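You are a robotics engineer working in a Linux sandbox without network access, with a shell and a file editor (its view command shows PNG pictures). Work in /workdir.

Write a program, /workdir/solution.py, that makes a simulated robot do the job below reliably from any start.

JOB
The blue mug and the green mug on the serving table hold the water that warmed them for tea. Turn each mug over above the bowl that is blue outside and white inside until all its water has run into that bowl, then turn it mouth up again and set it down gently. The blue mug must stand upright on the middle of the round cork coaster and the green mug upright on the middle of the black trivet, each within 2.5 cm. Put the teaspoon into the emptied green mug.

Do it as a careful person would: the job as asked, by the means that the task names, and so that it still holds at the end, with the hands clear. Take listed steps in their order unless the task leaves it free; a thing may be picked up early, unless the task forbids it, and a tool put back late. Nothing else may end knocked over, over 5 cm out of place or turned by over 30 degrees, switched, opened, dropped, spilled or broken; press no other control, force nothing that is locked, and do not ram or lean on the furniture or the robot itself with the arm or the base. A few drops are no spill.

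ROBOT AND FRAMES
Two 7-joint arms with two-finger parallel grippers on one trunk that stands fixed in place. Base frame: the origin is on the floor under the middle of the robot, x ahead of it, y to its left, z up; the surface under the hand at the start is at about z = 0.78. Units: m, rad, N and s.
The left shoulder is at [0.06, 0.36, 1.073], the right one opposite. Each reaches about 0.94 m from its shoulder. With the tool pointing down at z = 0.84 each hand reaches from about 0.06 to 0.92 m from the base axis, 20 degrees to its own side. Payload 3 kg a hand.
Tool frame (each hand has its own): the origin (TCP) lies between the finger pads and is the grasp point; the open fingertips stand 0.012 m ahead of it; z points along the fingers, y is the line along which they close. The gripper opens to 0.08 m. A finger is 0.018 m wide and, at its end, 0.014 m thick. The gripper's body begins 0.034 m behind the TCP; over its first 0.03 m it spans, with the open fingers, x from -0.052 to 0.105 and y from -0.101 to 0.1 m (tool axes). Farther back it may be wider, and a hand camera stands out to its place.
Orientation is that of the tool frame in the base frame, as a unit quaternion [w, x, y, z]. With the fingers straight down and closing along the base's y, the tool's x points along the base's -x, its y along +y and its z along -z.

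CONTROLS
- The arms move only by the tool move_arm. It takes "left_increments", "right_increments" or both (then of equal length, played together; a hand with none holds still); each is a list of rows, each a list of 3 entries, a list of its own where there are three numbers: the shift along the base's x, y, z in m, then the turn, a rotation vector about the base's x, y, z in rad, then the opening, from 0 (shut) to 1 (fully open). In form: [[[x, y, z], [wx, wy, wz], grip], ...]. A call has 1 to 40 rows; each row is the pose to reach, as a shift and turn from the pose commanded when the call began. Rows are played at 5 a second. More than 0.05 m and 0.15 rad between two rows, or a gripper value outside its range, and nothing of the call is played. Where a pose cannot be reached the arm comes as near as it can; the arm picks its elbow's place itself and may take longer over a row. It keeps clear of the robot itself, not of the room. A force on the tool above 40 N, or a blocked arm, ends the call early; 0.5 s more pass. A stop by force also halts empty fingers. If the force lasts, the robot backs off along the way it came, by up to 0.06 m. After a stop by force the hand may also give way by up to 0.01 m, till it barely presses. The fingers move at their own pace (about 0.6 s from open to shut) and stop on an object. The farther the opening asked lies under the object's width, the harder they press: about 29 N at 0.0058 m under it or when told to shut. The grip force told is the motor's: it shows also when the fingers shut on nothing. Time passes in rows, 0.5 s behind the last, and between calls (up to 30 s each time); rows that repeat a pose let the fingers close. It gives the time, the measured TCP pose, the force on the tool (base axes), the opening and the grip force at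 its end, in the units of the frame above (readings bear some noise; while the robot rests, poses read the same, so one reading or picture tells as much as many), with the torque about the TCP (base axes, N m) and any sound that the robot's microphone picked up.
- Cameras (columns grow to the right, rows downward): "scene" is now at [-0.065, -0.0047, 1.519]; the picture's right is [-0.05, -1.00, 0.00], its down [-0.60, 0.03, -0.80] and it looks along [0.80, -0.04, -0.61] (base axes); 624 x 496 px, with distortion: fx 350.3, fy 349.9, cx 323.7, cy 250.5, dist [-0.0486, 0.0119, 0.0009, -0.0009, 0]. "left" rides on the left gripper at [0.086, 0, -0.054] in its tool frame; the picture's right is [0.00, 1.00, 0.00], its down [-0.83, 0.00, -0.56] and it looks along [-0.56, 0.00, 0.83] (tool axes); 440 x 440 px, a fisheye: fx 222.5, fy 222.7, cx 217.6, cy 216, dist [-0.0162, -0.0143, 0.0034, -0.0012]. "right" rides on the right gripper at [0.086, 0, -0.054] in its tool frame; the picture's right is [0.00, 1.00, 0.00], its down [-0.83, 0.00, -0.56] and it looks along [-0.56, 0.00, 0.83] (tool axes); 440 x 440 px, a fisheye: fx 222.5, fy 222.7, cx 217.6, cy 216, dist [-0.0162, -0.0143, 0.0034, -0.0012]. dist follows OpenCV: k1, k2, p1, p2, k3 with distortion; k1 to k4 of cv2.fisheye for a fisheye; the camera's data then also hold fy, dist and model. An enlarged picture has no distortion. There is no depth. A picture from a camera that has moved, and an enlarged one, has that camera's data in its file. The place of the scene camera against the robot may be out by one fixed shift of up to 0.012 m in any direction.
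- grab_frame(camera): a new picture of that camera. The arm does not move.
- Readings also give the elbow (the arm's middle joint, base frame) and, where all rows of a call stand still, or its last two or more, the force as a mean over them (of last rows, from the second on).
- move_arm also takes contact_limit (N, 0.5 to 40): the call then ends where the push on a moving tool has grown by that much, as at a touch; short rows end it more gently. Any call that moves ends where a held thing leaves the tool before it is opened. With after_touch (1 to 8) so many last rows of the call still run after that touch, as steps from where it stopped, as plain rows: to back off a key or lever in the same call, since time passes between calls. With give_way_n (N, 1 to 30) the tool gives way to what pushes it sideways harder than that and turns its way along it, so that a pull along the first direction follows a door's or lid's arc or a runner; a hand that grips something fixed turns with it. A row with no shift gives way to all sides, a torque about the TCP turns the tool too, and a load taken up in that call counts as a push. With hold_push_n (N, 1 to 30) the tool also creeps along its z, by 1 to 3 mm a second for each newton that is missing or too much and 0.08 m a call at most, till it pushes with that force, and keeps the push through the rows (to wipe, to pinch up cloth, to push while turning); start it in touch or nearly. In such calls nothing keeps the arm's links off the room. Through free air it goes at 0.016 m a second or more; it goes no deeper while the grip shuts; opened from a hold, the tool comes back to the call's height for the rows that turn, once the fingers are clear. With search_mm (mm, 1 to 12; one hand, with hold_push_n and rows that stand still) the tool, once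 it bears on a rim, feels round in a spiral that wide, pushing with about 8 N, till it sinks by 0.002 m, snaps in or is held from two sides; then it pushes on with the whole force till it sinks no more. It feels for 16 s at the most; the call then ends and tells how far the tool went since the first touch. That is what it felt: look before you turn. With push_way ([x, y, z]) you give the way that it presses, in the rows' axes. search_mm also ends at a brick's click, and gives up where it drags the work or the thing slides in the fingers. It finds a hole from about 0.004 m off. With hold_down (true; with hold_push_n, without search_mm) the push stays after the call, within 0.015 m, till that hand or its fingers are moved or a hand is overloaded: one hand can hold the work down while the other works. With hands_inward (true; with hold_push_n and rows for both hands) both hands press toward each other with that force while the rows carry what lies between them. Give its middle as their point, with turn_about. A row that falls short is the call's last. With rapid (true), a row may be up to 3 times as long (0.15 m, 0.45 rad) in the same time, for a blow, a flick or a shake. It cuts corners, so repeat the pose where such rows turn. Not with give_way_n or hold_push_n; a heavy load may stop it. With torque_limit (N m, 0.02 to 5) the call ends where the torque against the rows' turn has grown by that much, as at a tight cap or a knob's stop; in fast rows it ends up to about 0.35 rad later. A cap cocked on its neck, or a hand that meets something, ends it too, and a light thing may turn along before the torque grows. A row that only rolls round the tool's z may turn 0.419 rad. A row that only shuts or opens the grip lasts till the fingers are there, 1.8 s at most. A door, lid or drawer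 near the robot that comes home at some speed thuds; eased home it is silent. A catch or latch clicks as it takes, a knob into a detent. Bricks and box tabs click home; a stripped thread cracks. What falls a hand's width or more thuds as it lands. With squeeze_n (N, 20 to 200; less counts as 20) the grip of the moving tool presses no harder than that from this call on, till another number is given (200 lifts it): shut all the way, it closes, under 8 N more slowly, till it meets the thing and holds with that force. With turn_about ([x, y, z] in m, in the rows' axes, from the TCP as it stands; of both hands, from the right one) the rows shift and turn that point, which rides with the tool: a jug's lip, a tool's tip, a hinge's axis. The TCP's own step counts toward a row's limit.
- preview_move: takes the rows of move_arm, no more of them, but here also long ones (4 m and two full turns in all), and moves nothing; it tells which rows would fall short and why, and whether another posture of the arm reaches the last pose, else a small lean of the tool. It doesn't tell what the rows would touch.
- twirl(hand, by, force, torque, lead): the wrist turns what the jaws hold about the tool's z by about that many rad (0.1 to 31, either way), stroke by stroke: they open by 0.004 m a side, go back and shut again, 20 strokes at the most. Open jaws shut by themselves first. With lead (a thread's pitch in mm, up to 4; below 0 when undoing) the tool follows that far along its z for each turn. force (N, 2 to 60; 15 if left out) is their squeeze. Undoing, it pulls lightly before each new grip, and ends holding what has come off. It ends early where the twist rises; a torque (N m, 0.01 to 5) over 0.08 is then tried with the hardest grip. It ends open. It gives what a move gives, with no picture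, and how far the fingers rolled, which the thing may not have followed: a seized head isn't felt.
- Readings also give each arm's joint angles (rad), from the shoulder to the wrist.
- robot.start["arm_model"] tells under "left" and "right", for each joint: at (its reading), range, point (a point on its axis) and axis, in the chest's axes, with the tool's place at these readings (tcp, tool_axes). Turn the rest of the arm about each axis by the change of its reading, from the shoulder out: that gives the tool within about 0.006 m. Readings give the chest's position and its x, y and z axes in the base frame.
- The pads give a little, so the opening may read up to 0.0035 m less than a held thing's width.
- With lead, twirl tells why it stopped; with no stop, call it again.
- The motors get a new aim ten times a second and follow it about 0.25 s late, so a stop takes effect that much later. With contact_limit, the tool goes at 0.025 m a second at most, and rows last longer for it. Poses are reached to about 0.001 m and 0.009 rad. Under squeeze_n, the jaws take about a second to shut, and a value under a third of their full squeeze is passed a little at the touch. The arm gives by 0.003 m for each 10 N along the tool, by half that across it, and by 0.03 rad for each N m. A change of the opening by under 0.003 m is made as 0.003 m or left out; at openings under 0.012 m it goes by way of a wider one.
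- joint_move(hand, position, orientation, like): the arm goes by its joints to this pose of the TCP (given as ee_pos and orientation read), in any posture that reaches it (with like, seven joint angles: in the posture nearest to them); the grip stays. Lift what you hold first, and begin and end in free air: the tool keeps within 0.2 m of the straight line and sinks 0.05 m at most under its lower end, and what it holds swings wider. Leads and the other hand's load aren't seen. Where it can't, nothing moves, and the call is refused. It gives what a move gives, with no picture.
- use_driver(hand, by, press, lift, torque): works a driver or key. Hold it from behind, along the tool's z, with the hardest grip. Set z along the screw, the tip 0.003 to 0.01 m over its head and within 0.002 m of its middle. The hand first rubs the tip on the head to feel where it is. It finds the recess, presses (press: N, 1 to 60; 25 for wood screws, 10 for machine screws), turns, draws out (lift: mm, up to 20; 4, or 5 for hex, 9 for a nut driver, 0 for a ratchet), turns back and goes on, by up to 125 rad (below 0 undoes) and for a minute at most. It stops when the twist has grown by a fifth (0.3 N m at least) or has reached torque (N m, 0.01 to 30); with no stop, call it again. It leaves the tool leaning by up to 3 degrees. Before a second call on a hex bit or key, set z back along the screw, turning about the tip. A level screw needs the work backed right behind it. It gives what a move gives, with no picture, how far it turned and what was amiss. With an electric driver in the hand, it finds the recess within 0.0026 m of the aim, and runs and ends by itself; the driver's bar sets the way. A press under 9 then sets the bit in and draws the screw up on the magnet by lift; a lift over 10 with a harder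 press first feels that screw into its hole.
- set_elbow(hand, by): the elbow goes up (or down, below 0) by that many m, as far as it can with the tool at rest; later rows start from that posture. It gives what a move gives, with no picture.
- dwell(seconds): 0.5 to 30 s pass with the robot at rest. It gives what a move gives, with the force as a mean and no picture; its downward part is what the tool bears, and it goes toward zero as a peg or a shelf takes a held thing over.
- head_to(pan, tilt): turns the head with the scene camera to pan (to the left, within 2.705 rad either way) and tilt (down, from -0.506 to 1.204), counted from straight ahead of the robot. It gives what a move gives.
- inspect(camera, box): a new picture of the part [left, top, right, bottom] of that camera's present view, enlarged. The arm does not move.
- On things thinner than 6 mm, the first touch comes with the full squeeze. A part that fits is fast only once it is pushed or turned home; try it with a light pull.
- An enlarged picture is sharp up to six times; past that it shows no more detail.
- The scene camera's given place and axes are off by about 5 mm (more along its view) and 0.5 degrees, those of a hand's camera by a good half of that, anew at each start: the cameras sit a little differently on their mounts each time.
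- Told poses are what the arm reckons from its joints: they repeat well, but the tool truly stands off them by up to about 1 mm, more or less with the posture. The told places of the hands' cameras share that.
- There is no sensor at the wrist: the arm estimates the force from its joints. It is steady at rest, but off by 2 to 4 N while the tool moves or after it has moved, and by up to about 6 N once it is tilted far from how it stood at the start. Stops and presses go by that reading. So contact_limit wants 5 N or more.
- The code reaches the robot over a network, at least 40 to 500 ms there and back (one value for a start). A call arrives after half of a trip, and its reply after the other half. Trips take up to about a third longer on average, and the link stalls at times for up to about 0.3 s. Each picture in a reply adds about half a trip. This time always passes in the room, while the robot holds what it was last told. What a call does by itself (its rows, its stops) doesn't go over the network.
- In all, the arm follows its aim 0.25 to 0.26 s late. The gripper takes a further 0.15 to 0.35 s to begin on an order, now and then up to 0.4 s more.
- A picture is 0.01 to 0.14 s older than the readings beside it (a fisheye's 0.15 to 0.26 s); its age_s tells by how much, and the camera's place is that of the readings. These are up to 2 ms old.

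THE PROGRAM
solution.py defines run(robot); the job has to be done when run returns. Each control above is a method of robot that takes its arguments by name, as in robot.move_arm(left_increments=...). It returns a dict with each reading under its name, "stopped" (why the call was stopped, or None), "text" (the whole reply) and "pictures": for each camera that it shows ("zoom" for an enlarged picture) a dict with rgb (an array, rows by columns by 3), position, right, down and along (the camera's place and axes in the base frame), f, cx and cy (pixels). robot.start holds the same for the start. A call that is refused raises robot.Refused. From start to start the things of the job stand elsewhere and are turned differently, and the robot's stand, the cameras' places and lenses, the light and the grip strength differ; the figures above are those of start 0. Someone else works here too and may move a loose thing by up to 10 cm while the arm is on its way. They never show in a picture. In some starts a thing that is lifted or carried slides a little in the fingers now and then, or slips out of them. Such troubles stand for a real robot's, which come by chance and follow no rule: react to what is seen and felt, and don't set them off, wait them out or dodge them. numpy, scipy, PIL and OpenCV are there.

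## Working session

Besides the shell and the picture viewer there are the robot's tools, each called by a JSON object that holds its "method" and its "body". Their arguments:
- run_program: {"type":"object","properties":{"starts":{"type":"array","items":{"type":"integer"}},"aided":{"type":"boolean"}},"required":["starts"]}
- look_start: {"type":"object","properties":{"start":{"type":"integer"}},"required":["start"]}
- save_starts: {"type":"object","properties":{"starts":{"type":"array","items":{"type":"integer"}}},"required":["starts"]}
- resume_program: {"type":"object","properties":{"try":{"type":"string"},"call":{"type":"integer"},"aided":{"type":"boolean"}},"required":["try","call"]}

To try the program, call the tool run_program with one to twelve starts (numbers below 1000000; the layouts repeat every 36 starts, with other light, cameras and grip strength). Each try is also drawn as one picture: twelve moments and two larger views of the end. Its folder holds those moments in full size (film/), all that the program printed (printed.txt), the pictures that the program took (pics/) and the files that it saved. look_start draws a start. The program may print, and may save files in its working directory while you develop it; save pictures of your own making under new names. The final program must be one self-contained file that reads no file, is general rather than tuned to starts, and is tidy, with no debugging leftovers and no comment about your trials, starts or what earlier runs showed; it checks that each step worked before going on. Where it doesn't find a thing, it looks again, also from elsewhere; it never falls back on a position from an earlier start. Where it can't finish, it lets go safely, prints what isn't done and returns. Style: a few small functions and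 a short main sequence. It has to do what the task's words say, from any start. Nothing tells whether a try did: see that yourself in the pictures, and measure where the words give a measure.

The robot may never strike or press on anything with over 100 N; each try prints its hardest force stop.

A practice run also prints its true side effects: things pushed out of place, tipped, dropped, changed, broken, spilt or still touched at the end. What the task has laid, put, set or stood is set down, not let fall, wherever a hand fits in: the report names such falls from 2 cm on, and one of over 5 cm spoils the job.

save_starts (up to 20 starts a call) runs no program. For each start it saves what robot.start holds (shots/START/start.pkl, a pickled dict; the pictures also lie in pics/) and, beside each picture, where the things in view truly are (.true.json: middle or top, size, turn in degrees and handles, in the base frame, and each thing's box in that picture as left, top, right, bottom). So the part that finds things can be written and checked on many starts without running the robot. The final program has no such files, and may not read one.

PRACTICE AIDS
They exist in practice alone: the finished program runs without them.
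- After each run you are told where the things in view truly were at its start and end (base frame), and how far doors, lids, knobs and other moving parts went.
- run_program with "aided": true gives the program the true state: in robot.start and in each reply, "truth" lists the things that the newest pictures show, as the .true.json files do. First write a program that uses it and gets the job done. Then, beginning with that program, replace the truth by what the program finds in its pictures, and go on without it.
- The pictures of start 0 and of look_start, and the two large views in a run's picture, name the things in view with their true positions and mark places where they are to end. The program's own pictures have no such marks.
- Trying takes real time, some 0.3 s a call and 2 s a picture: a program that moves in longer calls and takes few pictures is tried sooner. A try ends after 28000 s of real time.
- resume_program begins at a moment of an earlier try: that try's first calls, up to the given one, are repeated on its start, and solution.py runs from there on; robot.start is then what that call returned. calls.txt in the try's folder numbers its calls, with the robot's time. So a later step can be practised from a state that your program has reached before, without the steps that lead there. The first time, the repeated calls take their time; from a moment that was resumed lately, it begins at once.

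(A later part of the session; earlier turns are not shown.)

{"method": "run_program", "body": {"starts": [0,8], "aided": true}}

```text
start 0: the program crashed; ended at 61 s after 33 calls; force stops 0; side effects: mug tipped; mug is still touched; picture: runs/011_start0/film.png
truly, at the start (base frame, m): mug middle [0.823, 0.312, 0.827], turned 180.0 degrees; slop bowl middle [0.804, -0.01, 0.814], turned 93.0 degrees; coaster top [0.62, 0.394, 0.786], turned 99.0 degrees; mug middle [0.705, -0.154, 0.827], turned 180.0 degrees; trivet top [0.641, -0.318, 0.798], turned 79.0 degrees; teaspoon middle [0.599, 0.06, 0.787], turned -52.0 degrees; trivet middle [0.641, -0.318, 0.789], turned 79.0 degrees; coaster middle [0.62, 0.394, 0.783], turned 99.0 degrees; tea bag middle [0.833, -0.172, 0.784]; tea bag middle [0.834, -0.234, 0.784]; tumbler middle [0.91, -0.205, 0.826], turned -90.0 degrees
truly, at the end (base frame, m): mug middle [0.803, 0.308, 0.848], turned -178.0 degrees; slop bowl middle [0.804, -0.01, 0.814], turned 93.0 degrees; coaster top [0.62, 0.394, 0.786], turned 99.0 degrees; mug middle [0.705, -0.154, 0.827], turned 180.0 degrees; trivet top [0.641, -0.318, 0.798], turned 79.0 degrees; teaspoon middle [0.599, 0.06, 0.787], turned -52.0 degrees; coaster middle [0.62, 0.394, 0.783], turned 99.0 degrees; kettle switch middle [1.024, 0.252, 0.818], turned to 0.0 degrees (shut 0.0, open 14.0); left serving table drawer middle [0.764, 0.146, 0.662], slid to 0.0 (shut 0.0, open 0.34); kettle middle [1.12, 0.276, 0.894], turned -90.0 degrees; kettle base middle [1.12, 0.308, 0.791], turned -90.0 degrees; kettle lid middle [1.121, 0.304, 0.995], turned to -0.0 degrees (shut 0.0, open 82.0); sugar bowl lid middle [1.02, 0.035, 0.856],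 turned -90.0 degrees; sugar bowl middle [1.02, 0.035, 0.812], turned -90.0 degrees; sponge middle [0.875, -0.65, 0.796]; trivet middle [0.641, -0.318, 0.789], turned 79.0 degrees
truly, parts that move: kettle switch turns from 0 (shut) to 14 (open) degrees: 0 at the start, 0 to 0 on the way, 0 at the end; kettle lid turns from 0 (shut) to 82 (open) degrees: -0 at the start, -0 to -0 on the way, -0 at the end; left serving table drawer slides from 0 (shut) to 340 (open) mm: 0 at the start, 0 to 0 on the way, 0 at the end
62 67 35 20 tcp [-62.8   0.6  67.3] op 0.0139 17.7 dF -4.3 tilt 23 29 [0.776, 0.915]
60 66 35 20 tcp [-60.4   0.   65.5] op 0.0138 17.5 dF -3.7 tilt 22 22 [0.788, 0.92]
58 65 35 20 tcp [-58.1   0.3  64.9] op 0.0 2.5 dF -1.0 tilt 42 61 [0.775, 0.923]
Traceback (most recent call last):
  File "solution.py", line 854, in run
    arm.move([raised(g2, 0.016)], 0.5); arm.move([raised(g2, 0.0)], 0.1, touch=12)
    ~~~~~~~~^^^^^^^^^^^^^^^^^^^^^^^^^^
  File "solution.py", line 541, in move
    raise Trouble(f"the {self.side} arm falls short")
<run_path>.Trouble: the left arm falls short

start 8: the program crashed; ended at 23 s after 9 calls; force stops 1, the hardest at 40 N; side effects: mug tipped; mug is still touched; picture: runs/011_start8/film.png
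truly, at the start (base frame, m): mug middle [0.868, 0.318, 0.827], turned 180.0 degrees; slop bowl middle [0.836, 0.085, 0.814], turned -35.0 degrees; coaster top [0.626, 0.327, 0.786], turned 26.0 degrees; mug middle [0.666, -0.091, 0.827], turned 180.0 degrees; trivet top [0.641, -0.301, 0.798], turned -5.0 degrees; teaspoon middle [0.593, 0.049, 0.787], turned 95.0 degrees; trivet middle [0.641, -0.301, 0.789], turned -5.0 degrees; coaster middle [0.626, 0.327, 0.783], turned 26.0 degrees
truly, at the end (base frame, m): mug middle [0.83, 0.318, 0.849], turned -180.0 degrees; slop bowl middle [0.836, 0.085, 0.814], turned -35.0 degrees; coaster top [0.626, 0.327, 0.786], turned 26.0 degrees; mug middle [0.666, -0.091, 0.827], turned 180.0 degrees; trivet top [0.641, -0.301, 0.798], turned -5.0 degrees; teaspoon middle [0.593, 0.049, 0.787], turned 95.0 degrees; kettle switch middle [1.024, 0.302, 0.818], turned to 0.0 degrees (shut 0.0, open 14.0); coaster middle [0.626, 0.327, 0.783], turned 26.0 degrees; left serving table drawer middle [0.764, 0.196, 0.662], slid to 0.0 (shut 0.0, open 0.34); kettle middle [1.12, 0.326, 0.894], turned -90.0 degrees; sugar bowl lid middle [1.02, 0.085, 0.856], turned -90.0 degrees; kettle lid middle [1.121, 0.354, 0.995], turned to -0.0 degrees (shut 0.0, open 82.0); sugar bowl middle [1.02, 0.085, 0.812], turned -90.0 degrees; kettle base middle [1.12, 0.358, 0.791], turned -90.0 degrees; sponge middle [0.875, -0.6, 0.796]; trivet middle [0.641, -0.301, 0.789], turned -5.0 degrees
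truly, parts that move: kettle switch turns from 0 (shut) to 14 (open) degrees: 0 at the start, 0 to 0 on the way, 0 at the end; kettle lid turns from 0 (shut) to 82 (open) degrees: -0 at the start, -0 to -0 on the way, -0 at the end; left serving table drawer slides from 0 (shut) to 340 (open) mm: 0 at the start, 0 to 0 on the way, 0 at the end
Traceback (most recent call last):
  File "solution.py", line 851, in run
    arm.move([raised(g, 0.08), raised(g, 0.04), raised(g, 0.08), raised(g, 0.04)], 1.4); t = truth()
    ~~~~~~~~^^^^^^^^^^^^^^^^^^^^^^^^^^^^^^^^^^^^^^^^^^^^^^^^^^^^^^^^^^^^^^^^^^^^^^^^^^^
  File "solution.py", line 539, in move
    raise Trouble(f"the {self.side} arm was stopped: {self.reading['stopped']}")
<run_path>.Trouble: the left arm was stopped: stopped in row 6 (left hand): the force on the tool passed its limit at 40 N (the readings are from after the stop); the commanded pose is now the measured one
```

```bash
cd /workdir; cat dev/build.sh; cat dev/p1_geo.py
```

```text
#!/bin/sh
cd /workdir/dev
cat p1_geo.py p2_vision.py p3_arm.py p4_job.py > ../solution.py
if [ "$1" = dbg ]; then cat dbg.py >> ../solution.py; fi
python3 -m py_compile ../solution.py; rm -rf ../__pycache__
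"""Empty both mugs into the slop bowl, stand them on their mats, put the teaspoon into the green one.

The head camera finds the things and a hand's camera measures each again before it is touched.
Mugs are held by the handle. Every motion is first tried on a model of the arm, to keep the
joints off their limits and the hand off the crockery. Poses are 4 x 4 matrices in the base frame.
"""
from collections import namedtuple

import cv2
import numpy as np
from numpy.linalg import inv, norm
from scipy.optimize import least_squares
from scipy.spatial.transform import Rotation

TABLE = 0.78
CLEAR = TABLE + 0.105  # whatever is carried stays above this, and so above the crockery
HIGH = TABLE + 0.3  # the arms change their posture at this height
STRAIGHT_ELBOW = 0.5
POSTURES = ((-2, 1), (0.2, 1.3), (-1, 2), (1.5, 2.5), (-2.7, 2.7), (-0.4, 2), (-3.4, 1.9))
SWIVEL = (-1.5, 1.5)
PARKED = (-1.76, 0.39, 1.14, 2.08, -2.06, -0.3, -1.75)

# A round thing: its top edge, the shade inside that edge, and the colour of its outer wall.
Round = namedtuple("Round", "radius height shade wall")
ROUND = {
    "blue mug": Round(0.0395, 0.095, "white", "blue"),
    "green mug": Round(0.0395, 0.095, "white", "green"),
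    "bowl": Round(0.074, 0.068, "white", "blue"),
    "coaster": Round(0.05, 0.006, "cork", None),
    "trivet": Round(0.09, 0.018, "iron", None),
}
MATS = {"blue mug": "coaster", "green mug": "trivet"}
# A mug's frame stands on the middle of its foot, with x pointing away from the handle.
MUG_RADIUS, MUG_HEIGHT, MUG_FLOOR = 0.039, 0.095, 0.009
HANDLE = np.array([[-0.063, 0, 0.077], [-0.070, 0, 0.068], [-0.072, 0, 0.057], [-0.069, 0, 0.043]])
# The spoon's frame lies on the table under its middle, with x pointing to its scoop.
SPOON_TIP = np.array([0.07, 0, 0.01])
# Balls (x, y, z, radius) in the tool frame that cover the gripper's body, its camera and the wrist.
CAMERA = np.array([0.086, 0, -0.054])
HAND = np.array(
    [[0, y, z, 0.028] for y in (-0.08, -0.04, 0, 0.04, 0.08) for z in (-0.056, -0.09)]
    + [[-0.04, 0, -0.058, 0.022], [0.09, 0, -0.062, 0.022], [0.055, 0, -0.08, 0.012]]
    + [[0, y, -0.125, 0.03] for y in (-0.06, 0.06)]
    + [[0, 0, z, 0.05] for z in (-0.13, -0.19, -0.25)])


class Trouble(Exception):
    """A step did not work."""


class OutOfReach(Trouble):
    """None of the paths tried suits the arm."""


# ---------------------------------------------------------------- geometry

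def vector(x, y, z):
    return np.stack(np.broadcast_arrays(x, y, z), -1).astype(float)


def frame(at=(0, 0, 0), turn=(0, 0, 0)):
    """Poses from places and rotation vectors, in any batch shape."""
    at, turn = np.broadcast_arrays(np.array(at, float), np.array(turn, float))
    poses = np.zeros(at.shape[:-1] + (4, 4))
    poses[..., :3, :3] = Rotation.from_rotvec(turn.reshape(-1, 3).copy()).as_matrix().reshape(at.shape + (3,))
    poses[..., :3, 3], poses[..., 3, 3] = at, 1
    return poses


def upright(at, heading=0):
    return frame(at, vector(0, 0, heading))


def aim(at, heading, dip, roll=0):
    """The tool pointing along a heading, dipped below level; its camera is on top unless rolled."""
    return upright(at, heading) @ frame(turn=vector(0, np.pi / 2 + dip, 0)) @ upright((0, 0, 0), np.pi + roll)


def place(poses):
    return poses[..., :3, 3]


def heading(pose):
    return np.arctan2(pose[1, 0], pose[0, 0])


def tilt(poses):
    return np.arccos(np.clip(poses[..., 2, 2], -1, 1))


def carry(poses, points):
    """Points given in the poses' own frames, in the outer frame."""
    return np.asarray(points) @ np.swapaxes(poses[..., :3, :3], -1, -2) + poses[..., None, :3, 3]


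def raised(poses, by):
    return frame(vector(0, 0, by)) @ poses


def difference(start, end):
    """The shift and the rotation vector that lead from one pose to another."""
    turn = end[..., :3, :3] @ np.swapaxes(start[..., :3, :3], -1, -2)
    return place(end) - place(start), Rotation.from_matrix(turn.reshape(-1, 3, 3)).as_rotvec().reshape(turn.shape[:-1])


def blend(start, end, part):
    shift, turn = difference(start, end)
    poses = frame(turn=turn * part) @ start
    poses[..., :3, 3] = place(start) + shift * part
    return poses


def strides(start, end, length, angle):
    """How many steps of at most that length and angle lead from one pose to another."""
    shift, turn = difference(start, end)
    return np.maximum(norm(shift, axis=-1) / length, norm(turn, axis=-1) / angle)


def paced(path, speed):
    """Poses along a path, one for each row of a move, that start and end softly."""
    marks = np.cumsum(np.r_[0, strides(path[:-1], path[1:], 0.03 * speed, 0.12 * speed) + 1e-6])
    rows = np.arange(1, int(marks[-1]) + 4)
    done = np.cumsum(np.minimum(np.minimum(rows, rows[::-1]), 3))
    at = np.interp(done / done[-1] * marks[-1], marks, np.arange(len(path)))
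    leg = np.minimum(at.astype(int), len(path) - 2)
    return blend(path[leg], path[leg + 1], (at - leg)[:, None])


def overhead(poses):
    """The poses taken up high, and back from the tall things at the table's far side."""
    return frame(vector(np.minimum(0.7 - place(poses)[..., 0], 0), 0, HIGH - place(poses)[..., 2])) @ poses


def join(*poses):
    """Paths from their poses in turn, in any batch shape."""
    return np.stack(np.broadcast_arrays(*poses), -3)


def chain(*paths):
    """Paths one after the other, in any batch shape."""
    return join(*(pose for path in paths for pose in np.moveaxis(path, -3, 0)))


def circle(radius, z=0, count=48):
    angle = np.linspace(0, 2 * np.pi, count, endpoint=False)
    return vector(radius * np.cos(angle), radius * np.sin(angle), z)


def apart(one, other):
    """The level distance between two poses."""
    return norm((place(one) - place(other))[..., :2], axis=-1)


def spread(count, *ranges, seed=0):
    """Columns of values scattered over the given ranges."""
    return np.random.default_rng(seed).uniform(*np.transpose(ranges), (count, len(ranges))).T
```

```bash
cd /workdir; cat dev/p2_vision.py
```

```text
# ---------------------------------------------------------------- seeing

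def ramp(values, low, high):
    return np.clip((values - low) / (high - low), 0, 1)


class View:
    """A picture, as maps of shades that are measured against the table's wood."""

    def __init__(self, picture):
        self.camera = picture
        self.eye = np.array(picture["position"])
        logs = np.log(cv2.GaussianBlur(picture["rgb"].astype(np.float32), (0, 0), 0.6) + 6)
        colour = np.dstack([logs[..., 2] - logs[..., 0], logs[..., 1] - logs[..., 0], logs.mean(2)])
        self.maps = {"colour": colour}
        table = self.sample("colour", vector(*spread(3000, (0.58, 0.95), (-0.55, 0.4)), TABLE))
        wood = table[(table[:, 0] < -0.4) & (table[:, 1] < -0.1)]
        if len(wood) < 20:
            raise Trouble("the table is not in view")
        colour -= np.median(wood, 0)
        cold, leafy, light = np.moveaxis(colour, 2, 0)
        blue, green = ramp(cold, 0.8, 1.1), ramp(leafy - 0.45 * cold, 0.1, 0.35)
        white = ramp(cold, 0.15, 0.45) * (1 - blue) * (1 - green) * ramp(light, -0.9, -0.5)
        coloured = blue + green > 0.3
        self.maps.update(blue=blue, green=green, white=white,
                         cork=np.where(coloured | (cold > 0.3), np.nan, light / 0.3),
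                         iron=np.where(coloured | (cold > 0.3) & (light > 0), np.nan, -light / 0.5))

    def pixels(self, points):
        cam = self.camera
        x, y, z = ((points - self.eye) @ np.array(cam[axis]) for axis in ("right", "down", "along"))
        k = cam.get("dist", np.zeros(5))
        if cam.get("model") == "fisheye":
            off = np.hypot(x, y) + 1e-9
            t = np.arctan2(off, z)
            gain = np.where(t < 1.1, t * (1 + k[0] * t**2 + k[1] * t**4 + k[2] * t**6 + k[3] * t**8), 9) / off
            x, y = x * gain, y * gain
        else:
            x, y = x / np.maximum(z, 1e-3), y / np.maximum(z, 1e-3)
            r = x * x + y * y
            gain = 1 + k[0] * r + k[1] * r**2 + k[4] * r**3
            x, y = (x * gain + 2 * k[2] * x * y + k[3] * (r + 2 * x * x),
                    y * gain + 2 * k[3] * x * y + k[2] * (r + 2 * y * y))
        return np.stack([cam["cx"] + cam["f"] * x, cam["cy"] + cam.get("fy", cam["f"]) * y], -1)

    def sample(self, shade, points):
        """The shade where these points appear; NaN where they are out of sight."""
        image = self.maps[shade]
        at = self.pixels(points).astype(np.float32).reshape(-1, points.shape[-2], 2)
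        values = cv2.remap(image, at, None, cv2.INTER_LINEAR, borderValue=(np.nan,) * 3)
        return values.reshape(points.shape[:-1] + image.shape[2:])

    def hide(self, points):
        """Blank the part of the picture that a body with these corners covers."""
        mask = np.zeros(self.maps["white"].shape, np.uint8)
        cv2.fillConvexPoly(mask, cv2.convexHull(self.pixels(points).astype(np.int32)), 1)
        for image in self.maps.values():
            image[mask > 0] = np.nan


def level_grid(middle, reach, step, z):
    """A grid of points on a level, reaching that far in x and y from the middle."""
    x, y = (np.arange(-r, r, step) + m for m, r in zip(middle, np.broadcast_to(reach, 2)))
    return vector(x[:, None], y, z)


def spot_round(view, thing, middle, reach, level, step=0.002):
    """The score and place of the best match for a round thing's top edge within reach."""
    pad = round((thing.radius + 0.012) / step)
    grid = level_grid(middle, np.add(reach, pad * step), step, level + thing.height)
    rows, columns = np.subtract(grid.shape[:2], 2 * pad)

    def around(image, radius):
        offsets = np.round(circle(radius, count=32)[:, :2] / step).astype(int) + pad
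        return np.array([image[i:i + rows, j:j + columns] for i, j in offsets])

    shade = view.sample(thing.shade, grid)
    contrast = around(shade, thing.radius - 0.005) - around(shade, thing.radius + 0.005)
    score = np.nan_to_num(np.clip(contrast, -1, 1)).mean(0)
    if thing.wall and (thing.radius < 0.05 or norm(view.eye[:2] - middle) > 0.35):
        wall = np.nan_to_num(around(view.sample(thing.wall, grid), thing.radius + 0.005)).mean(0)
        score *= ramp(wall, 0, 0.12)
    i, j = np.unravel_index(score.argmax(), score.shape)
    return score[i, j], grid[i + pad, j + pad]


def fit_edge(view, thing, top):
    """Fit a thing's top edge to the picture; top gives its pose for two offsets, in m.

    Gives the fitted pose and the share of the circle along which the edge shows.
    """
    spokes, offsets = circle(1, count=72), np.zeros(2)

    def misses(offsets, rays):
        pose = top(*offsets)
        hits = view.eye + rays * ((place(pose) - view.eye) @ pose[:3, 2] / (rays @ pose[:3, 2]))[:, None]
        return norm(hits - place(pose), axis=1) - thing.radius

    for window in (0.012, 0.007, 0.005):
        points = carry(top(*offsets), spokes[:, None] * (thing.radius + np.linspace(-window, window, 41))[:, None])
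        profile = view.sample(thing.shade, points) - (view.sample(thing.wall, points) if thing.wall else 0)
        drop = np.nan_to_num(profile[:, :-12] - profile[:, 12:])
        found = drop.max(1) > 0.3
        if found.sum() < 10:
            return top(*offsets), 0.0
        weight = np.maximum(drop - 0.7 * drop.max(1, keepdims=True), 0)[found, :, None]
        rays = (weight * points[found, 6:-6]).sum(1) / weight.sum(1) - view.eye
        fit = least_squares(misses, offsets, args=(rays,), loss="cauchy", f_scale=0.002, x_scale=0.001)
        offsets = fit.x
    return top(*offsets), np.sum(np.abs(fit.fun) < 0.003) / len(spokes)


def find_round(view, thing, middle, reach, level):
    """The score and the pose of a round thing that stands on a level."""
    score, at = spot_round(view, thing, middle, reach, level)
    top, share = fit_edge(view, thing, lambda x, y: frame(at + (x, y, 0)))
    return min(score, share), raised(top, -thing.height)


def find_handle(view, thing, mug):
    """The mug's pose with its heading, from where the handle stands out of its outline."""
    headings = np.radians(np.arange(-180, 180, 1.5))
    poses = upright(place(mug), headings)
    left, middle, right = (view.sample(thing.wall, carry(poses, HANDLE + (0, y, 0))) for y in (-0.011, 0, 0.011))
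    score = np.nan_to_num(middle - np.maximum(left, right)).clip(0).mean(1)
    if score.max() < 0.15:
        raise Trouble("the mug's handle does not show")
    ways = np.exp(1j * headings)
    weight = np.maximum(score - score.max() / 2, 0) * (np.abs(ways - ways[score.argmax()]) < 0.4)
    return upright(place(mug), np.angle(weight @ ways))


def find_held_mug(view, thing, tool, held):
    """The mug's pose in the tool frame, from its rim; it swings about the grasp when it slides."""
    rim = held @ frame((0, 0, MUG_HEIGHT))
    fits = [fit_edge(view, thing, lambda sag, side: tool @ frame((0, side, 0), (0, swing + sag / 0.07, 0)) @ rim)
            for swing in (0, -0.15, 0.15, -0.3, 0.3)]
    top, share = max(fits, key=lambda fit: round(fit[1], 1))
    if share < 0.4:
        raise Trouble("the mug does not show in the hand")
    return inv(tool) @ top @ frame((0, 0, -MUG_HEIGHT))


def find_spoon(view, middle, reach, step, headings):
    """The score and pose of the best match for a spoon's outline with bare wood around it."""
    grid = level_grid(middle, np.add(reach, 0.09), step, TABLE + 0.006)
    colour = view.sample("colour", grid)
    seen = np.isfinite(colour[..., 0])
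    levels = np.clip(np.nan_to_num(colour) * 80 + 128, 0, 255).astype(np.uint8)
    change = (levels.astype(np.float32) - cv2.medianBlur(levels, 2 * round(0.03 / step) + 1)) / 80
    odd = ramp(np.hypot(change[..., 0] / 0.3, change[..., 2] / 0.8), 0.25, 0.8) * seen
    foreign = np.where(seen, np.maximum(odd, ramp(np.abs(colour[..., 0]), 0.2, 0.4)), 0.5)
    window = level_grid((step / 2,) * 2, round(0.085 / step) * step + step / 2 - 1e-6, step, 0)

    def mean_over(image, part):
        return cv2.filter2D(image.astype(np.float32), -1, (part / part.sum()).astype(np.float32))

    best = (-1, None)
    for way in headings:
        x, y, _ = np.moveaxis(carry(upright((0, 0, 0), -way), window), -1, 0)
        scoop = np.hypot((x - 0.047) / 0.023, y / 0.0145)
        stem = np.maximum(np.abs(x + 0.023) - 0.044, np.abs(y))
        body = np.minimum(mean_over(odd, 1.0 * (scoop < 1)), mean_over(odd, ramp(stem, 0.004, 0.002)))
        score = body - mean_over(foreign, 1.0 * ((scoop > 1.25) & (stem > 0.007) & ((scoop < 1.7) | (stem < 0.014))))
        i, j = np.unravel_index(score.argmax(), score.shape)
        if score[i, j] > best[0]:
            best = (score[i, j], upright((*grid[i, j, :2], TABLE), way))
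    return best
```

```bash
cd /workdir; cat dev/p3_arm.py
```

```text
# ---------------------------------------------------------------- the arms

def from_axes(at, axes):
    pose = frame(at)
    pose[:3, :3] = np.transpose(axes)
    return pose


def clearance(centres, radii, crockery):
    """The least gap between balls and upright cylinders (x, y, radius, top)."""
    x, y, z = np.moveaxis(centres[..., None], -2, 0)
    out, up = np.hypot(x - crockery[:, 0], y - crockery[:, 1]) - crockery[:, 2], z - crockery[:, 3]
    gaps = np.where((out > 0) & (up > 0), np.hypot(out, up), np.maximum(out, up))
    return (gaps.min(-1) - radii).min(-1)


class Model:
    """An arm's joints, for trying out whole batches of paths before one of them is driven."""

    def __init__(self, start, side):
        told = start["arm_model"][side]
        chest = from_axes(start["chest position"], start["chest axes"])
        self.zero, self.tool = np.array(told["at"]), chest @ from_axes(told["tcp"], told["tool_axes"])
        self.points, self.axes = carry(chest, told["point"]), np.array(told["axis"]) @ chest[:3, :3].T
        self.shoulder = self.points[0]
        self.low, self.high = np.transpose(told["range"])
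        self.low[3] = STRAIGHT_ELBOW
        self.twists = np.zeros((7, 4, 4))
        self.twists[:, :3, :3] = np.cross(np.eye(3), self.axes[:, None])
        self.twists[:, :3, 3] = np.cross(self.points, self.axes)

    def forward(self, joints):
        """The tool's pose, a point and the axis of each joint, and how each joint moves the tool."""
        links = [np.broadcast_to(np.eye(4), (len(joints), 4, 4))]
        for twist, angle in zip(self.twists, (joints - self.zero).T[..., None, None]):
            links.append(links[-1] @ (np.eye(4) + np.sin(angle) * twist + (1 - np.cos(angle)) * (twist @ twist)))
        turns = np.stack(links[1:], 1)
        points = np.einsum("njab,jb->nja", turns[..., :3, :3], self.points) + place(turns)
        axes = np.einsum("njab,jb->nja", turns[..., :3, :3], self.axes)
        tool = links[-1] @ self.tool
        return tool, points, axes, np.concatenate([np.cross(axes, place(tool)[:, None] - points), 0.3 * axes], 2)

    def toward(self, joints, goals):
        """One least-motion step of the joints toward the goals."""
        tool, _, _, rates = self.forward(joints)
        shift, turn = difference(tool, goals)
        errors = np.concatenate([shift, 0.3 * turn], 1)[..., None]
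        step = (rates @ np.linalg.solve(np.swapaxes(rates, 1, 2) @ rates + 1e-4 * np.eye(6), errors))[..., 0]
        return joints + step / np.maximum(1, np.abs(step).max(1, keepdims=True) / 0.5)

    def reach(self, joints, goals):
        """Postures near these that reach the goals, as far as there are any."""
        for _ in range(20):
            joints = np.clip(self.toward(joints, goals), self.low + 0.2, self.high - 0.2)
        return self.toward(joints, goals)

    def swivel(self, joints, goals, by):
        """The postures with the elbow swung on by a little, the tool staying at the goals."""
        rates = self.forward(joints)[3]
        slack = np.stack([(-1) ** i * np.linalg.det(np.delete(rates, i, 1)) for i in range(7)], 1)
        return self.toward(joints + slack * (by / (norm(slack, axis=1) + 1e-12))[:, None], goals)

    def room(self, joints, goals, crockery):
        """How far postures are from trouble: in rad from a joint's limit, in dm from a thing."""
        tool, points, axes, rates = self.forward(joints)
        shift, turn = difference(tool, goals)
        agility = np.abs(np.linalg.eigvalsh(np.swapaxes(rates, 1, 2) @ rates)[:, 0]) ** 0.5
        elbow, wrist = points[:, 3], points[:, 5]
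        arm = np.stack([wrist + 0.06 * axes[:, 5], wrist - 0.06 * axes[:, 5], 0.6 * wrist + 0.4 * elbow], 1)
        return np.min([np.minimum(joints - self.low, self.high - joints).min(1),
                       5 * agility - 0.08,
                       1 - 200 * norm(shift, axis=1) - 50 * norm(turn, axis=1),
                       10 * clearance(carry(goals, HAND[:, :3]), HAND[:, 3], crockery) + 0.1,
                       10 * clearance(arm, 0.065, crockery),
                       5 * (elbow[:, 1] * np.sign(self.shoulder[1]) - 0.18)], 0)

    def follow(self, joints, paths, swivels, crockery):
        """The least room along each path; the elbow swivels where a path repeats a pose.

        Where there is no room, the value lies the farther below zero the sooner the path fails.
        """
        joints = np.array(np.broadcast_to(joints, (len(paths), 7)))
        room = self.room(joints, paths[:, 0], crockery)
        for leg in range(1, paths.shape[1]):
            alive = room > 0
            room[~alive] -= 0.1
            if not alive.any():
                continue
            start, end = paths[alive, leg - 1], paths[alive, leg]
            pause = np.array_equal(start, end)
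            count = 6 if pause else int(strides(start, end, 0.04, 0.15).max()) + 1
            for part in np.linspace(0, 1, count + 1)[1:]:
                goals, before = blend(start, end, part), joints[alive]
                after = self.swivel(before, goals, swivels[alive] / count) if pause else self.toward(before, goals)
                joints[alive] = after = self.toward(after, goals)
                whirl = np.abs(after - before).max(1)
                room[alive] = np.min([room[alive], self.room(after, goals, crockery), 0.65 - whirl], 0)
        return room


def search(rate, ranges):
    """Ever finer random search for values with ample room and little cost.

    rate takes a row of trial values for each range, and gives their rooms and costs.
    """
    random, (low, high) = np.random.default_rng(0), np.transpose(ranges)
    count = 40 * len(ranges)
    values = random.uniform(low, high, (6 * count, len(ranges)))
    for scatter in (0.15, 0.1, 0.07, 0.05, 0.03, 0.02, 0):
        room, cost = rate(values.T)
        order = np.argsort(np.where(room > 0, cost - np.minimum(room, 0.35), 9 - room))
        leaders = values[order[:count // 10]]
        offspring = random.normal(random.choice(leaders, count), scatter * (high - low))
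        values = np.r_[leaders, np.clip(offspring, low, high)]
    if room[order[0]] < 0.08:
        raise OutOfReach("the arm has no room for that")
    return leaders[0]


class Arm:
    """An arm of the robot with its latest readings."""

    def __init__(self, robot, side):
        self.robot, self.side, self.model = robot, side, Model(robot.start, side)
        self.outward = np.sign(self.model.shoulder[1])
        self.reading, self.grip = robot.start, 1.0
        self.load = None

    def read(self, name):
        return np.array(self.reading[f"{self.side}_{name}"])

    @property
    def pose(self):
        return frame(self.read("ee_pos"), Rotation.from_quat(np.roll(self.read("orientation"), -1)).as_rotvec())

    def bearing(self, pose):
        """The heading from the shoulder to a pose."""
        way = place(pose) - self.model.shoulder
        return np.arctan2(way[..., 1], way[..., 0])

    def view(self):
        return View(self.robot.grab_frame(camera=self.side)["pictures"][self.side])

    def choose(self, options, ranges, crockery):
        """The values for which options gives the best path from here; the elbow is set for it."""
        joints = self.read("joint angles")[None]
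        here = self.model.forward(joints)[0]

        def rate(values):
            paths, cost = options(*values[1:])
            room = self.model.follow(joints, chain(here, here, paths), values[0], crockery)
            return room, cost + 0.05 * np.abs(values[0])

        swivel, *values = search(rate, (SWIVEL, *ranges))
        hops = round(abs(swivel) / 0.3)
        for _ in range(hops):
            joints = self.model.swivel(joints, here, swivel / hops)
            self.swing(here[0], joints[0])
        return values

    def enter(self, options, ranges, crockery):
        """Like choose, but in any posture: the arm takes it high up and goes to the start of the path."""

        def rate(values):
            paths, cost = options(*values[8:])
            above = overhead(paths[:, :1])
            room = self.model.follow(self.model.reach(values[:7].T, above[:, 0]), chain(above, paths), values[7], crockery)
            return room, cost + 0.05 * np.abs(values[7])

        values = search(rate, (*POSTURES, SWIVEL, *ranges))
        start = options(*values[8:])[0][:1]
        self.rise()
        self.swing(overhead(start)[0], self.model.reach(values[None, :7], overhead(start))[0])
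        self.move(start)
        return values[8:]

    def rise(self):
        if place(self.pose)[2] < HIGH - 0.02:
            self.move([overhead(self.pose)], strict=False)

    def swing(self, pose, posture):
        """Go to a pose by the joints."""
        orientation = np.roll(Rotation.from_matrix(pose[:3, :3]).as_quat(), 1)
        self.reading = self.robot.joint_move(hand=self.side, position=place(pose).tolist(),
                                             orientation=orientation.tolist(), like=list(map(float, posture)))

    def park(self):
        pose = aim((0.6, 0.6 * self.outward, HIGH), 0, 0.6)
        if apart(self.pose, pose) > 0.02:
            self.rise()
            self.swing(pose, PARKED)

    def play(self, shifts, turns, **options):
        rows = [[shift.tolist(), turn.tolist(), self.grip] for shift, turn in zip(shifts, turns)]
        self.reading = self.robot.move_arm(**{f"{self.side}_increments": rows}, **options)

    def fingers(self, grip):
        self.grip = grip
        self.play(np.zeros((4, 3)), np.zeros((4, 3)))

    def move(self, path, speed=1.0, touch=None, strict=True):
        """Drive through the poses of a path. With touch (N), tell whether a touch ended it."""
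        poses = paced(np.concatenate([[self.pose], path]), speed)
        for batch in np.array_split(poses, (len(poses) + 39) // 40):
            self.play(*difference(self.pose, batch), **({"contact_limit": touch} if touch else {}))
            if self.load and self.read("opening") < 0.002:
                raise Trouble(f"the {self.load.name} has slipped out of the fingers")
            if self.reading["stopped"]:
                if touch or not strict:
                    return True
                raise Trouble(f"the {self.side} arm was stopped: {self.reading['stopped']}")
            if strict and strides(self.pose, batch[-1], 0.012, 0.08) > 1:
                raise Trouble(f"the {self.side} arm falls short")
        return False
```

```bash
cd /workdir; cat dev/p4_job.py; cat dev/dbg.py
```

```text
# ---------------------------------------------------------------- the table

Load = namedtuple("Load", "name pose")  # a held thing and its pose in the tool frame


class Table:
    """Where the things stand, as last seen."""

    def __init__(self, robot):
        self.robot, self.poses = robot, {}
        self.left, self.right = Arm(robot, "left"), Arm(robot, "right")
        self.emptied = set()

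    def crockery(self, without=None):
        """What the hands must miss, as upright cylinders (x, y, radius, top)."""
        rows = [(0, 0, 9, TABLE)]
        for name, thing in ROUND.items():
            if name != without:
                rows.append((*self.poses[name][:2, 3], thing.radius + 0.002, self.poses[name][2, 3] + thing.height))
                if name in MATS:
                    rows.append((*carry(self.poses[name], HANDLE)[0, :2], 0.015, self.poses[name][2, 3] + 0.085))
        return np.array(rows)

    def head_views(self):
        whole = View(self.robot.head_to(pan=0, tilt=0.72)["pictures"].get("scene")
                     or self.robot.grab_frame(camera="scene")["pictures"]["scene"])
        views = []
        for y in (0.33, -0.03, -0.4):
            u, v = whole.pixels(np.array([0.76, y, TABLE + 0.03]))
            box = [int(u - 100), int(v - 80), int(u + 100), int(v + 80)]
            views.append(View(self.robot.inspect(camera="scene", box=box)["pictures"]["zoom"]))
        return views

    def survey(self, names):
        """Find these things anywhere on the table."""
        self.left.park()
        self.right.park()
        views = self.head_views()
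        for name in names:
            score, pose = max((find(view, name, (0.78, -0.04), (0.3, 0.68)) for view in views), key=lambda hit: hit[0])
            if score < 0.25:
                raise Trouble(f"the {name} is not to be seen")
            self.poses[name] = pose

    def look(self, view, name, reach=0.14):
        """Measure a thing anew in a hand camera's view; give how far off it was believed to be."""
        before = self.poses[name]
        score, pose = find(view, name, place(before)[:2], reach, place(before)[2])
        if score < 0.25:
            raise Trouble(f"the {name} is not where it was")
        if name in MATS:
            pose = find_handle(view, ROUND[name], pose)
        self.poses[name] = pose
        return strides(before, pose, 1, 12)


def find(view, name, middle, reach, level=TABLE):
    if name == "teaspoon":
        return find_spoon(view, middle, reach, 0.002, np.radians(np.arange(0, 360, 4)))
    return find_round(view, ROUND[name], middle, reach, level)


def sighting(tools, target, sight=(-0.35, 0, 0.94)):
    """The tool's poses, shifted level so that the camera sees the target along that line."""
    eye, ray = carry(tools, [CAMERA])[..., 0, :], (tools[..., :3, :3] @ np.array(sight, float))
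    shift = target - eye - ray * (target[2] - eye[..., 2:]) / np.minimum(ray[..., 2:], -0.5)
    return frame(shift * (1, 1, 0)) @ tools


def backed(tools, by):
    return tools @ frame((0, 0, -by))


# ---------------------------------------------------------------- the mugs

def handle_grasp(dip):
    """The tool's pose on the bend of the handle, in the mug's frame."""
    return aim(vector(-0.05 - 0.019 * np.cos(dip), 0, 0.059 + 0.019 * np.sin(dip)), 0, dip)


def mug_view(mug):
    return mug @ aim((-0.11, 0, 0.29), 0, 0.6) @ frame(-CAMERA)


def lift_from(grasp):
    return frame((0, 0, 0.11)) @ grasp


# The ways of pouring: heading, its change, how late the tool levels out, its roll and which way,
# the mug's tilt in the end, and how far the lip stays short of the bowl's middle.
POURS = ((-1, 1), (-0.6, 0.6), (1, 3), (2.75, np.pi), (-0.3, 1), (2.3, 2.7), (0, 0.03))


def pour_path(arm, held, bowl, manner):
    """A path that rolls a held mug over with its lowest lip above the bowl, and its cost."""
    start, swing, delay, roll, sense, turned, short = np.asarray(manner)[..., None]
    done, way = np.linspace(0, 1, 15), arm.bearing(bowl)
    level = np.arctan2(-held[..., 2, 2], held[..., 0, 2])[..., None]
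    dip = level + (np.pi - turned - 2 * level) * done ** delay
    tools = aim((0, 0, 0), way + start + swing * done, dip, np.copysign(roll, sense * arm.outward) * done)
    mugs = tools @ held[..., None, :, :]
    axis = mugs[..., :3, 2]
    down = axis * axis[..., 2:] - (0, 0, 1)
    down[..., 0, :] = down[..., 1, :] * (1, 1, 0)
    down /= norm(down, axis=-1, keepdims=True)
    heel = place(mugs) + MUG_RADIUS * down
    lip = heel + MUG_HEIGHT * axis
    hand = (carry(tools, HAND[:, :3])[..., 2] - HAND[:, 3]).min(-1) + 0.01
    rise = CLEAR - np.min([lip[..., 2], heel[..., 2], hand], 0)
    shift = place(bowl) - short[..., None] * vector(np.cos(way), np.sin(way), 0) - 0.01 * down[..., 5:6, :] - lip
    shift[..., 2] = rise
    fall = (lip[..., 2] + rise - CLEAR)[..., 6:10].max(-1)
    beyond = np.maximum((place(mugs) + shift)[..., 0].max(-1) + MUG_RADIUS - place(bowl)[0] - 0.08, 0)
    return frame(shift) @ tools, 3 * (fall + beyond + short[..., 0]) - 0.15 * turned[..., 0]


def take_mug(table, arm, name):
    """Take a mug by its handle, in a posture from which the arm can also pour."""

    def options(dip, *manner):
        grasp = table.poses[name] @ handle_grasp(dip)
        path = join(mug_view(table.poses[name]), backed(grasp, 0.05), grasp, lift_from(grasp))
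        onward, cost = pour_path(arm, inv(handle_grasp(dip)), table.poses["bowl"], manner)
        return chain(path, onward[..., :1, :, :], onward), cost + 0.3 * np.abs(dip - 0.6)

    arm.fingers(0.6)
    dip, *manner = arm.enter(options, ((0.45, 1.2), *POURS), table.crockery(without=name))
    grasp = handle_grasp(dip)
    for back, leeway in ((0.05, 0.05), (0, 0.012)):
        if table.look(arm.view(), name) > leeway:
            raise Trouble(f"the {name} stands elsewhere")
        if arm.move([backed(table.poses[name] @ grasp, back)], 0.6):
            raise Trouble(f"the hand met something on its way to the {name}")
    if table.look(arm.view(), name) > 0.01:
        raise Trouble(f"the {name} stands elsewhere")
    arm.fingers(0)
    if not 0.008 < arm.read("opening") < 0.02:
        raise Trouble(f"the fingers missed the handle of the {name}")
    arm.load = Load(name, inv(grasp))
    arm.move([raised(arm.pose, 0.02)], 0.25)
    arm.move([lift_from(table.poses[name] @ grasp)], 0.6)
    return manner


def look_past_mug(arm):
    """Measure how the mug sits in the fingers; give the view of what lies around it."""
    view = arm.view()
    arm.load = arm.load._replace(pose=find_held_mug(view, ROUND[arm.load.name], arm.pose, arm.load.pose))
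    view.hide(carry(arm.pose @ arm.load.pose, np.r_[circle(MUG_RADIUS + 0.002), circle(MUG_RADIUS + 0.002, MUG_HEIGHT)]))
    return view


def pour(table, arm, manner):
    """Turn the held mug over above the bowl, and back."""
    name = arm.load.name

    def options(*manner):
        return pour_path(arm, arm.load.pose, table.poses["bowl"], manner)

    look_past_mug(arm)
    arm.move(options(*manner)[0][:1], 0.7)
    for _ in range(5):
        path, _ = options(*arm.choose(options, POURS, table.crockery(without=name)))
        arm.move(path[:1], 0.7)
        arm.move(path[1:3], 0.6)
        planned = arm.pose @ arm.load.pose
        off = table.look(look_past_mug(arm), "bowl")
        if off + strides(planned, arm.pose @ arm.load.pose, 1, 12) < 0.012:
            break
        arm.move(path[1::-1], 0.6)
    else:
        raise Trouble("the bowl does not stay in place")
    arm.move(path[3:], 0.5)
    arm.reading = arm.robot.dwell(seconds=2)
    if tilt(arm.pose @ arm.load.pose) > 2:
        table.emptied.add(name)
    arm.move(path[-2::-1])


def set_down(table, arm, mat):
    """Stand the held mug on the middle of a mat."""
    name = arm.load.name

    def options(turn):
        top = raised(table.poses[mat], ROUND[mat].height)
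        tool = upright(place(top), arm.bearing(top) + turn) @ inv(arm.load.pose)
        above = raised(tool, CLEAR + 0.01 - place(top)[2])
        return join(sighting(above, place(top), (-0.7, -0.5 * arm.outward, 0.7)), above, tool, backed(tool, 0.06)), 0.1 * np.abs(turn)

    turn, = arm.choose(options, ((-1.2, 1.2),), table.crockery(without=name))
    arm.move(options(turn)[0][:1])
    table.look(look_past_mug(arm), mat)
    _, above, tool, _ = options(turn)[0]
    arm.move([above, raised(tool, 0.012)], 0.7)
    look_past_mug(arm)
    arm.move([raised(tool, -0.008)], 0.07, touch=5)
    look_past_mug(arm)
    mug = arm.pose @ arm.load.pose
    table.poses[name] = upright((*place(mug)[:2], TABLE + ROUND[mat].height), heading(mug))
    let_go(arm, 0.6)
    arm.move([mug_view(table.poses[name])])
    view = arm.view()
    table.look(view, name, 0.03)


def let_go(arm, grip):
    arm.load = None
    arm.fingers(grip)
    arm.move([backed(arm.pose, 0.06)], 0.5)


def serve(table, arm, name):
    manner = take_mug(table, arm, name)
    if name not in table.emptied:
        pour(table, arm, manner)
    set_down(table, arm, MATS[name])


# ---------------------------------------------------------------- the teaspoon

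def spoon_grasp(dip, flip):
    """The tool's pose on the spoon's handle, its fingertips just off the table, in the spoon's frame."""
    height = 0.001 + 0.012 * np.sin(dip) + 0.009 * np.abs(np.cos(dip))
    return aim(vector(-0.045, 0, height), 0, dip, np.pi * (flip > 0))


def insert_paths(mug, held, way, lean):
    """Paths that lower a held spoon, scoop first, to the floor of a mug."""
    tip = upright(place(mug), way) @ frame(vector(0.03 * lean, 0, MUG_FLOOR), vector(0, np.pi / 2 - lean, 0))
    tools = tip @ frame(-SPOON_TIP) @ inv(held)
    above = raised(tools, 0.12)
    return join(sighting(above, place(mug) + (0, 0, MUG_HEIGHT)), above, tools, backed(tools, 0.06))


def take_spoon(table, arm, grasp):
    for back, leeway in ((0.05, 0.05), (0.01, 0.012)):
        if table.look(arm.view(), "teaspoon", 0.12) > leeway:
            raise Trouble("the teaspoon lies elsewhere")
        arm.move([backed(table.poses["teaspoon"] @ grasp, back)], 0.6)
    arm.view()
    arm.move([table.poses["teaspoon"] @ grasp], 0.1, touch=6)
    arm.fingers(0)
    if not 0.002 < arm.read("opening") < 0.016:
        raise Trouble("the fingers missed the teaspoon")
    arm.load = Load("teaspoon", inv(grasp))
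    arm.move([raised(arm.pose, 0.15)], 0.6)
    arm.view()


def put_spoon(table, arm):
    def insertion(held, way, lean):
        return insert_paths(table.poses["green mug"], held, way, lean), 0.3 * np.abs(np.abs(lean) - 0.25)

    def options(dip, flip, way, lean):
        grasp = spoon_grasp(dip, flip)
        tool = table.poses["teaspoon"] @ grasp
        onward, cost = insertion(inv(grasp), way, lean)
        return chain(join(backed(tool, 0.13), tool, raised(tool, 0.15)), onward), cost + 0.1 * np.abs(dip - 1.2)

    ways = ((-4, 4), (-0.3, 0.3))
    arm.fingers(0.45)
    take_spoon(table, arm, spoon_grasp(*arm.enter(options, ((0.8, 1.6), (-1, 1), *ways), table.crockery())[:2]))
    manner = arm.choose(lambda *manner: insertion(arm.load.pose, *manner), ways, table.crockery())
    arm.move(insertion(arm.load.pose, *manner)[0][:1])
    table.look(arm.view(), "green mug")
    _, above, tool, _ = insertion(arm.load.pose, *manner)[0]
    arm.move([above])
    arm.view()
    arm.move([raised(tool, 0.01)], 0.3, touch=6)
    arm.move([raised(tool, -0.002)], 0.1, touch=5)
    arm.view()
    let_go(arm, 0.45)
    arm.move([raised(arm.pose, 0.08)])
    arm.view()


# ---------------------------------------------------------------- the job

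def run(robot):
    table = Table(robot)
    table.survey([*ROUND, "teaspoon"])
    serve(table, table.left, "blue mug")
    table.left.park()
    serve(table, table.right, "green mug")
    put_spoon(table, table.right)
    table.right.park()
    table.head_views()


# ---- dev only
import pickle as _pk, traceback as _tb, time as _time
np.set_printoptions(precision=3, suppress=True, linewidth=220)
_D = {"truth": [], "n": 0, "log": []}


class _Spy:
    def __init__(s, robot):
        s._r, s.start, s.Refused = robot, robot.start, robot.Refused

    def __getattr__(s, name):
        def call(**kw):
            _D["n"] += 1
            r = getattr(s._r, name)(**kw)
            if r.get("truth"):
                _D["truth"] = r["truth"]
            side = kw.get("hand") or ("left" if "left_increments" in kw else "right" if "right_increments" in kw else None)
            if side:
                print(f"   #{_D['n']} {r['clock']:.0f}s {name[:5]} {side[0]} {len(kw.get(side + '_increments', []))}", np.array(r[side + "_ee_pos"]),
                      np.round(r[side + "_joint angles"], 2), "F", np.array(r[side + "_wrist_force"]), "op", r[side + "_opening"], r[side + "_gripper_force"],
                      "STOP " + str(r["stopped"]) if r["stopped"] else "", [l for l in r["text"].split("\n") if "sound" in l.lower()] or "")
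            return r
        return call


def _true(name, pose):
    out = []
    for t in _D["truth"]:
        if t["name"].split()[-1] == name.split()[-1] and "centre" in t:
            c = np.array(t["centre"][:2])
            if t["name"] == "mug":
                c = c - 0.018 * np.array([np.cos(np.radians(t["yaw"])), np.sin(np.radians(t["yaw"]))])
            out.append((norm(c - pose[:2, 3]), (pose[:2, 3] - c) * 1e3, t.get("yaw", 0), t.get("tilt", 0)))
    if not out:
        return ""
    _, e, yaw, tl = min(out, key=lambda o: o[0])
    return f"err {e.round(1)} yaw {yaw} tilt {tl}"


_find, _held, _search, _run, _look = find, find_held_mug, search, run, Table.look


def find(view, name, *a, **k):
    score, pose = _find(view, name, *a, **k)
    print(f" #{_D['n']} find {name} {score:.2f}", place(pose), f"h {np.degrees(heading(pose)):.0f}", _true(name, pose))
    _D["log"].append((_D["n"], "find", name, a, pose, _D["truth"]))
    return score, pose


def find_held_mug(view, thing, tool, held):
    new = _held(view, thing, tool, held)
    print(f" #{_D['n']} held", place(new) * 1e3, f"dip {np.degrees(np.arctan2(-new[2, 2], new[0, 2])):.1f} mug", place(tool @ new), _true("mug", tool @ new),
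          [t["foot_top_z"] for t in _D["truth"] if "foot_top_z" in t and t["name"] == "mug"])
    _D["log"].append((_D["n"], "held", tool, held, new, _D["truth"]))
    return new


def search(rate, ranges):
    v = _search(rate, ranges)
    r, c = rate(v[:, None])
    print(f" plan room {r[0]:.2f} cost {np.ravel(c)[0]:.2f}", v[7:] if len(v) > 10 else v)
    return v


def _look2(self, view, name, *a, **k):
    off = _look(self, view, name, *a, **k)
    print(f"  look {name} off {off * 1e3:.1f} heading {np.degrees(heading(self.poses[name])):.1f}")
    return off


Table.look = _look2


def run(robot):
    try:
        _run(_Spy(robot))
    except Exception:
        _tb.print_exc()
    _pk.dump(_D["log"], open("log.pkl", "wb"))
```

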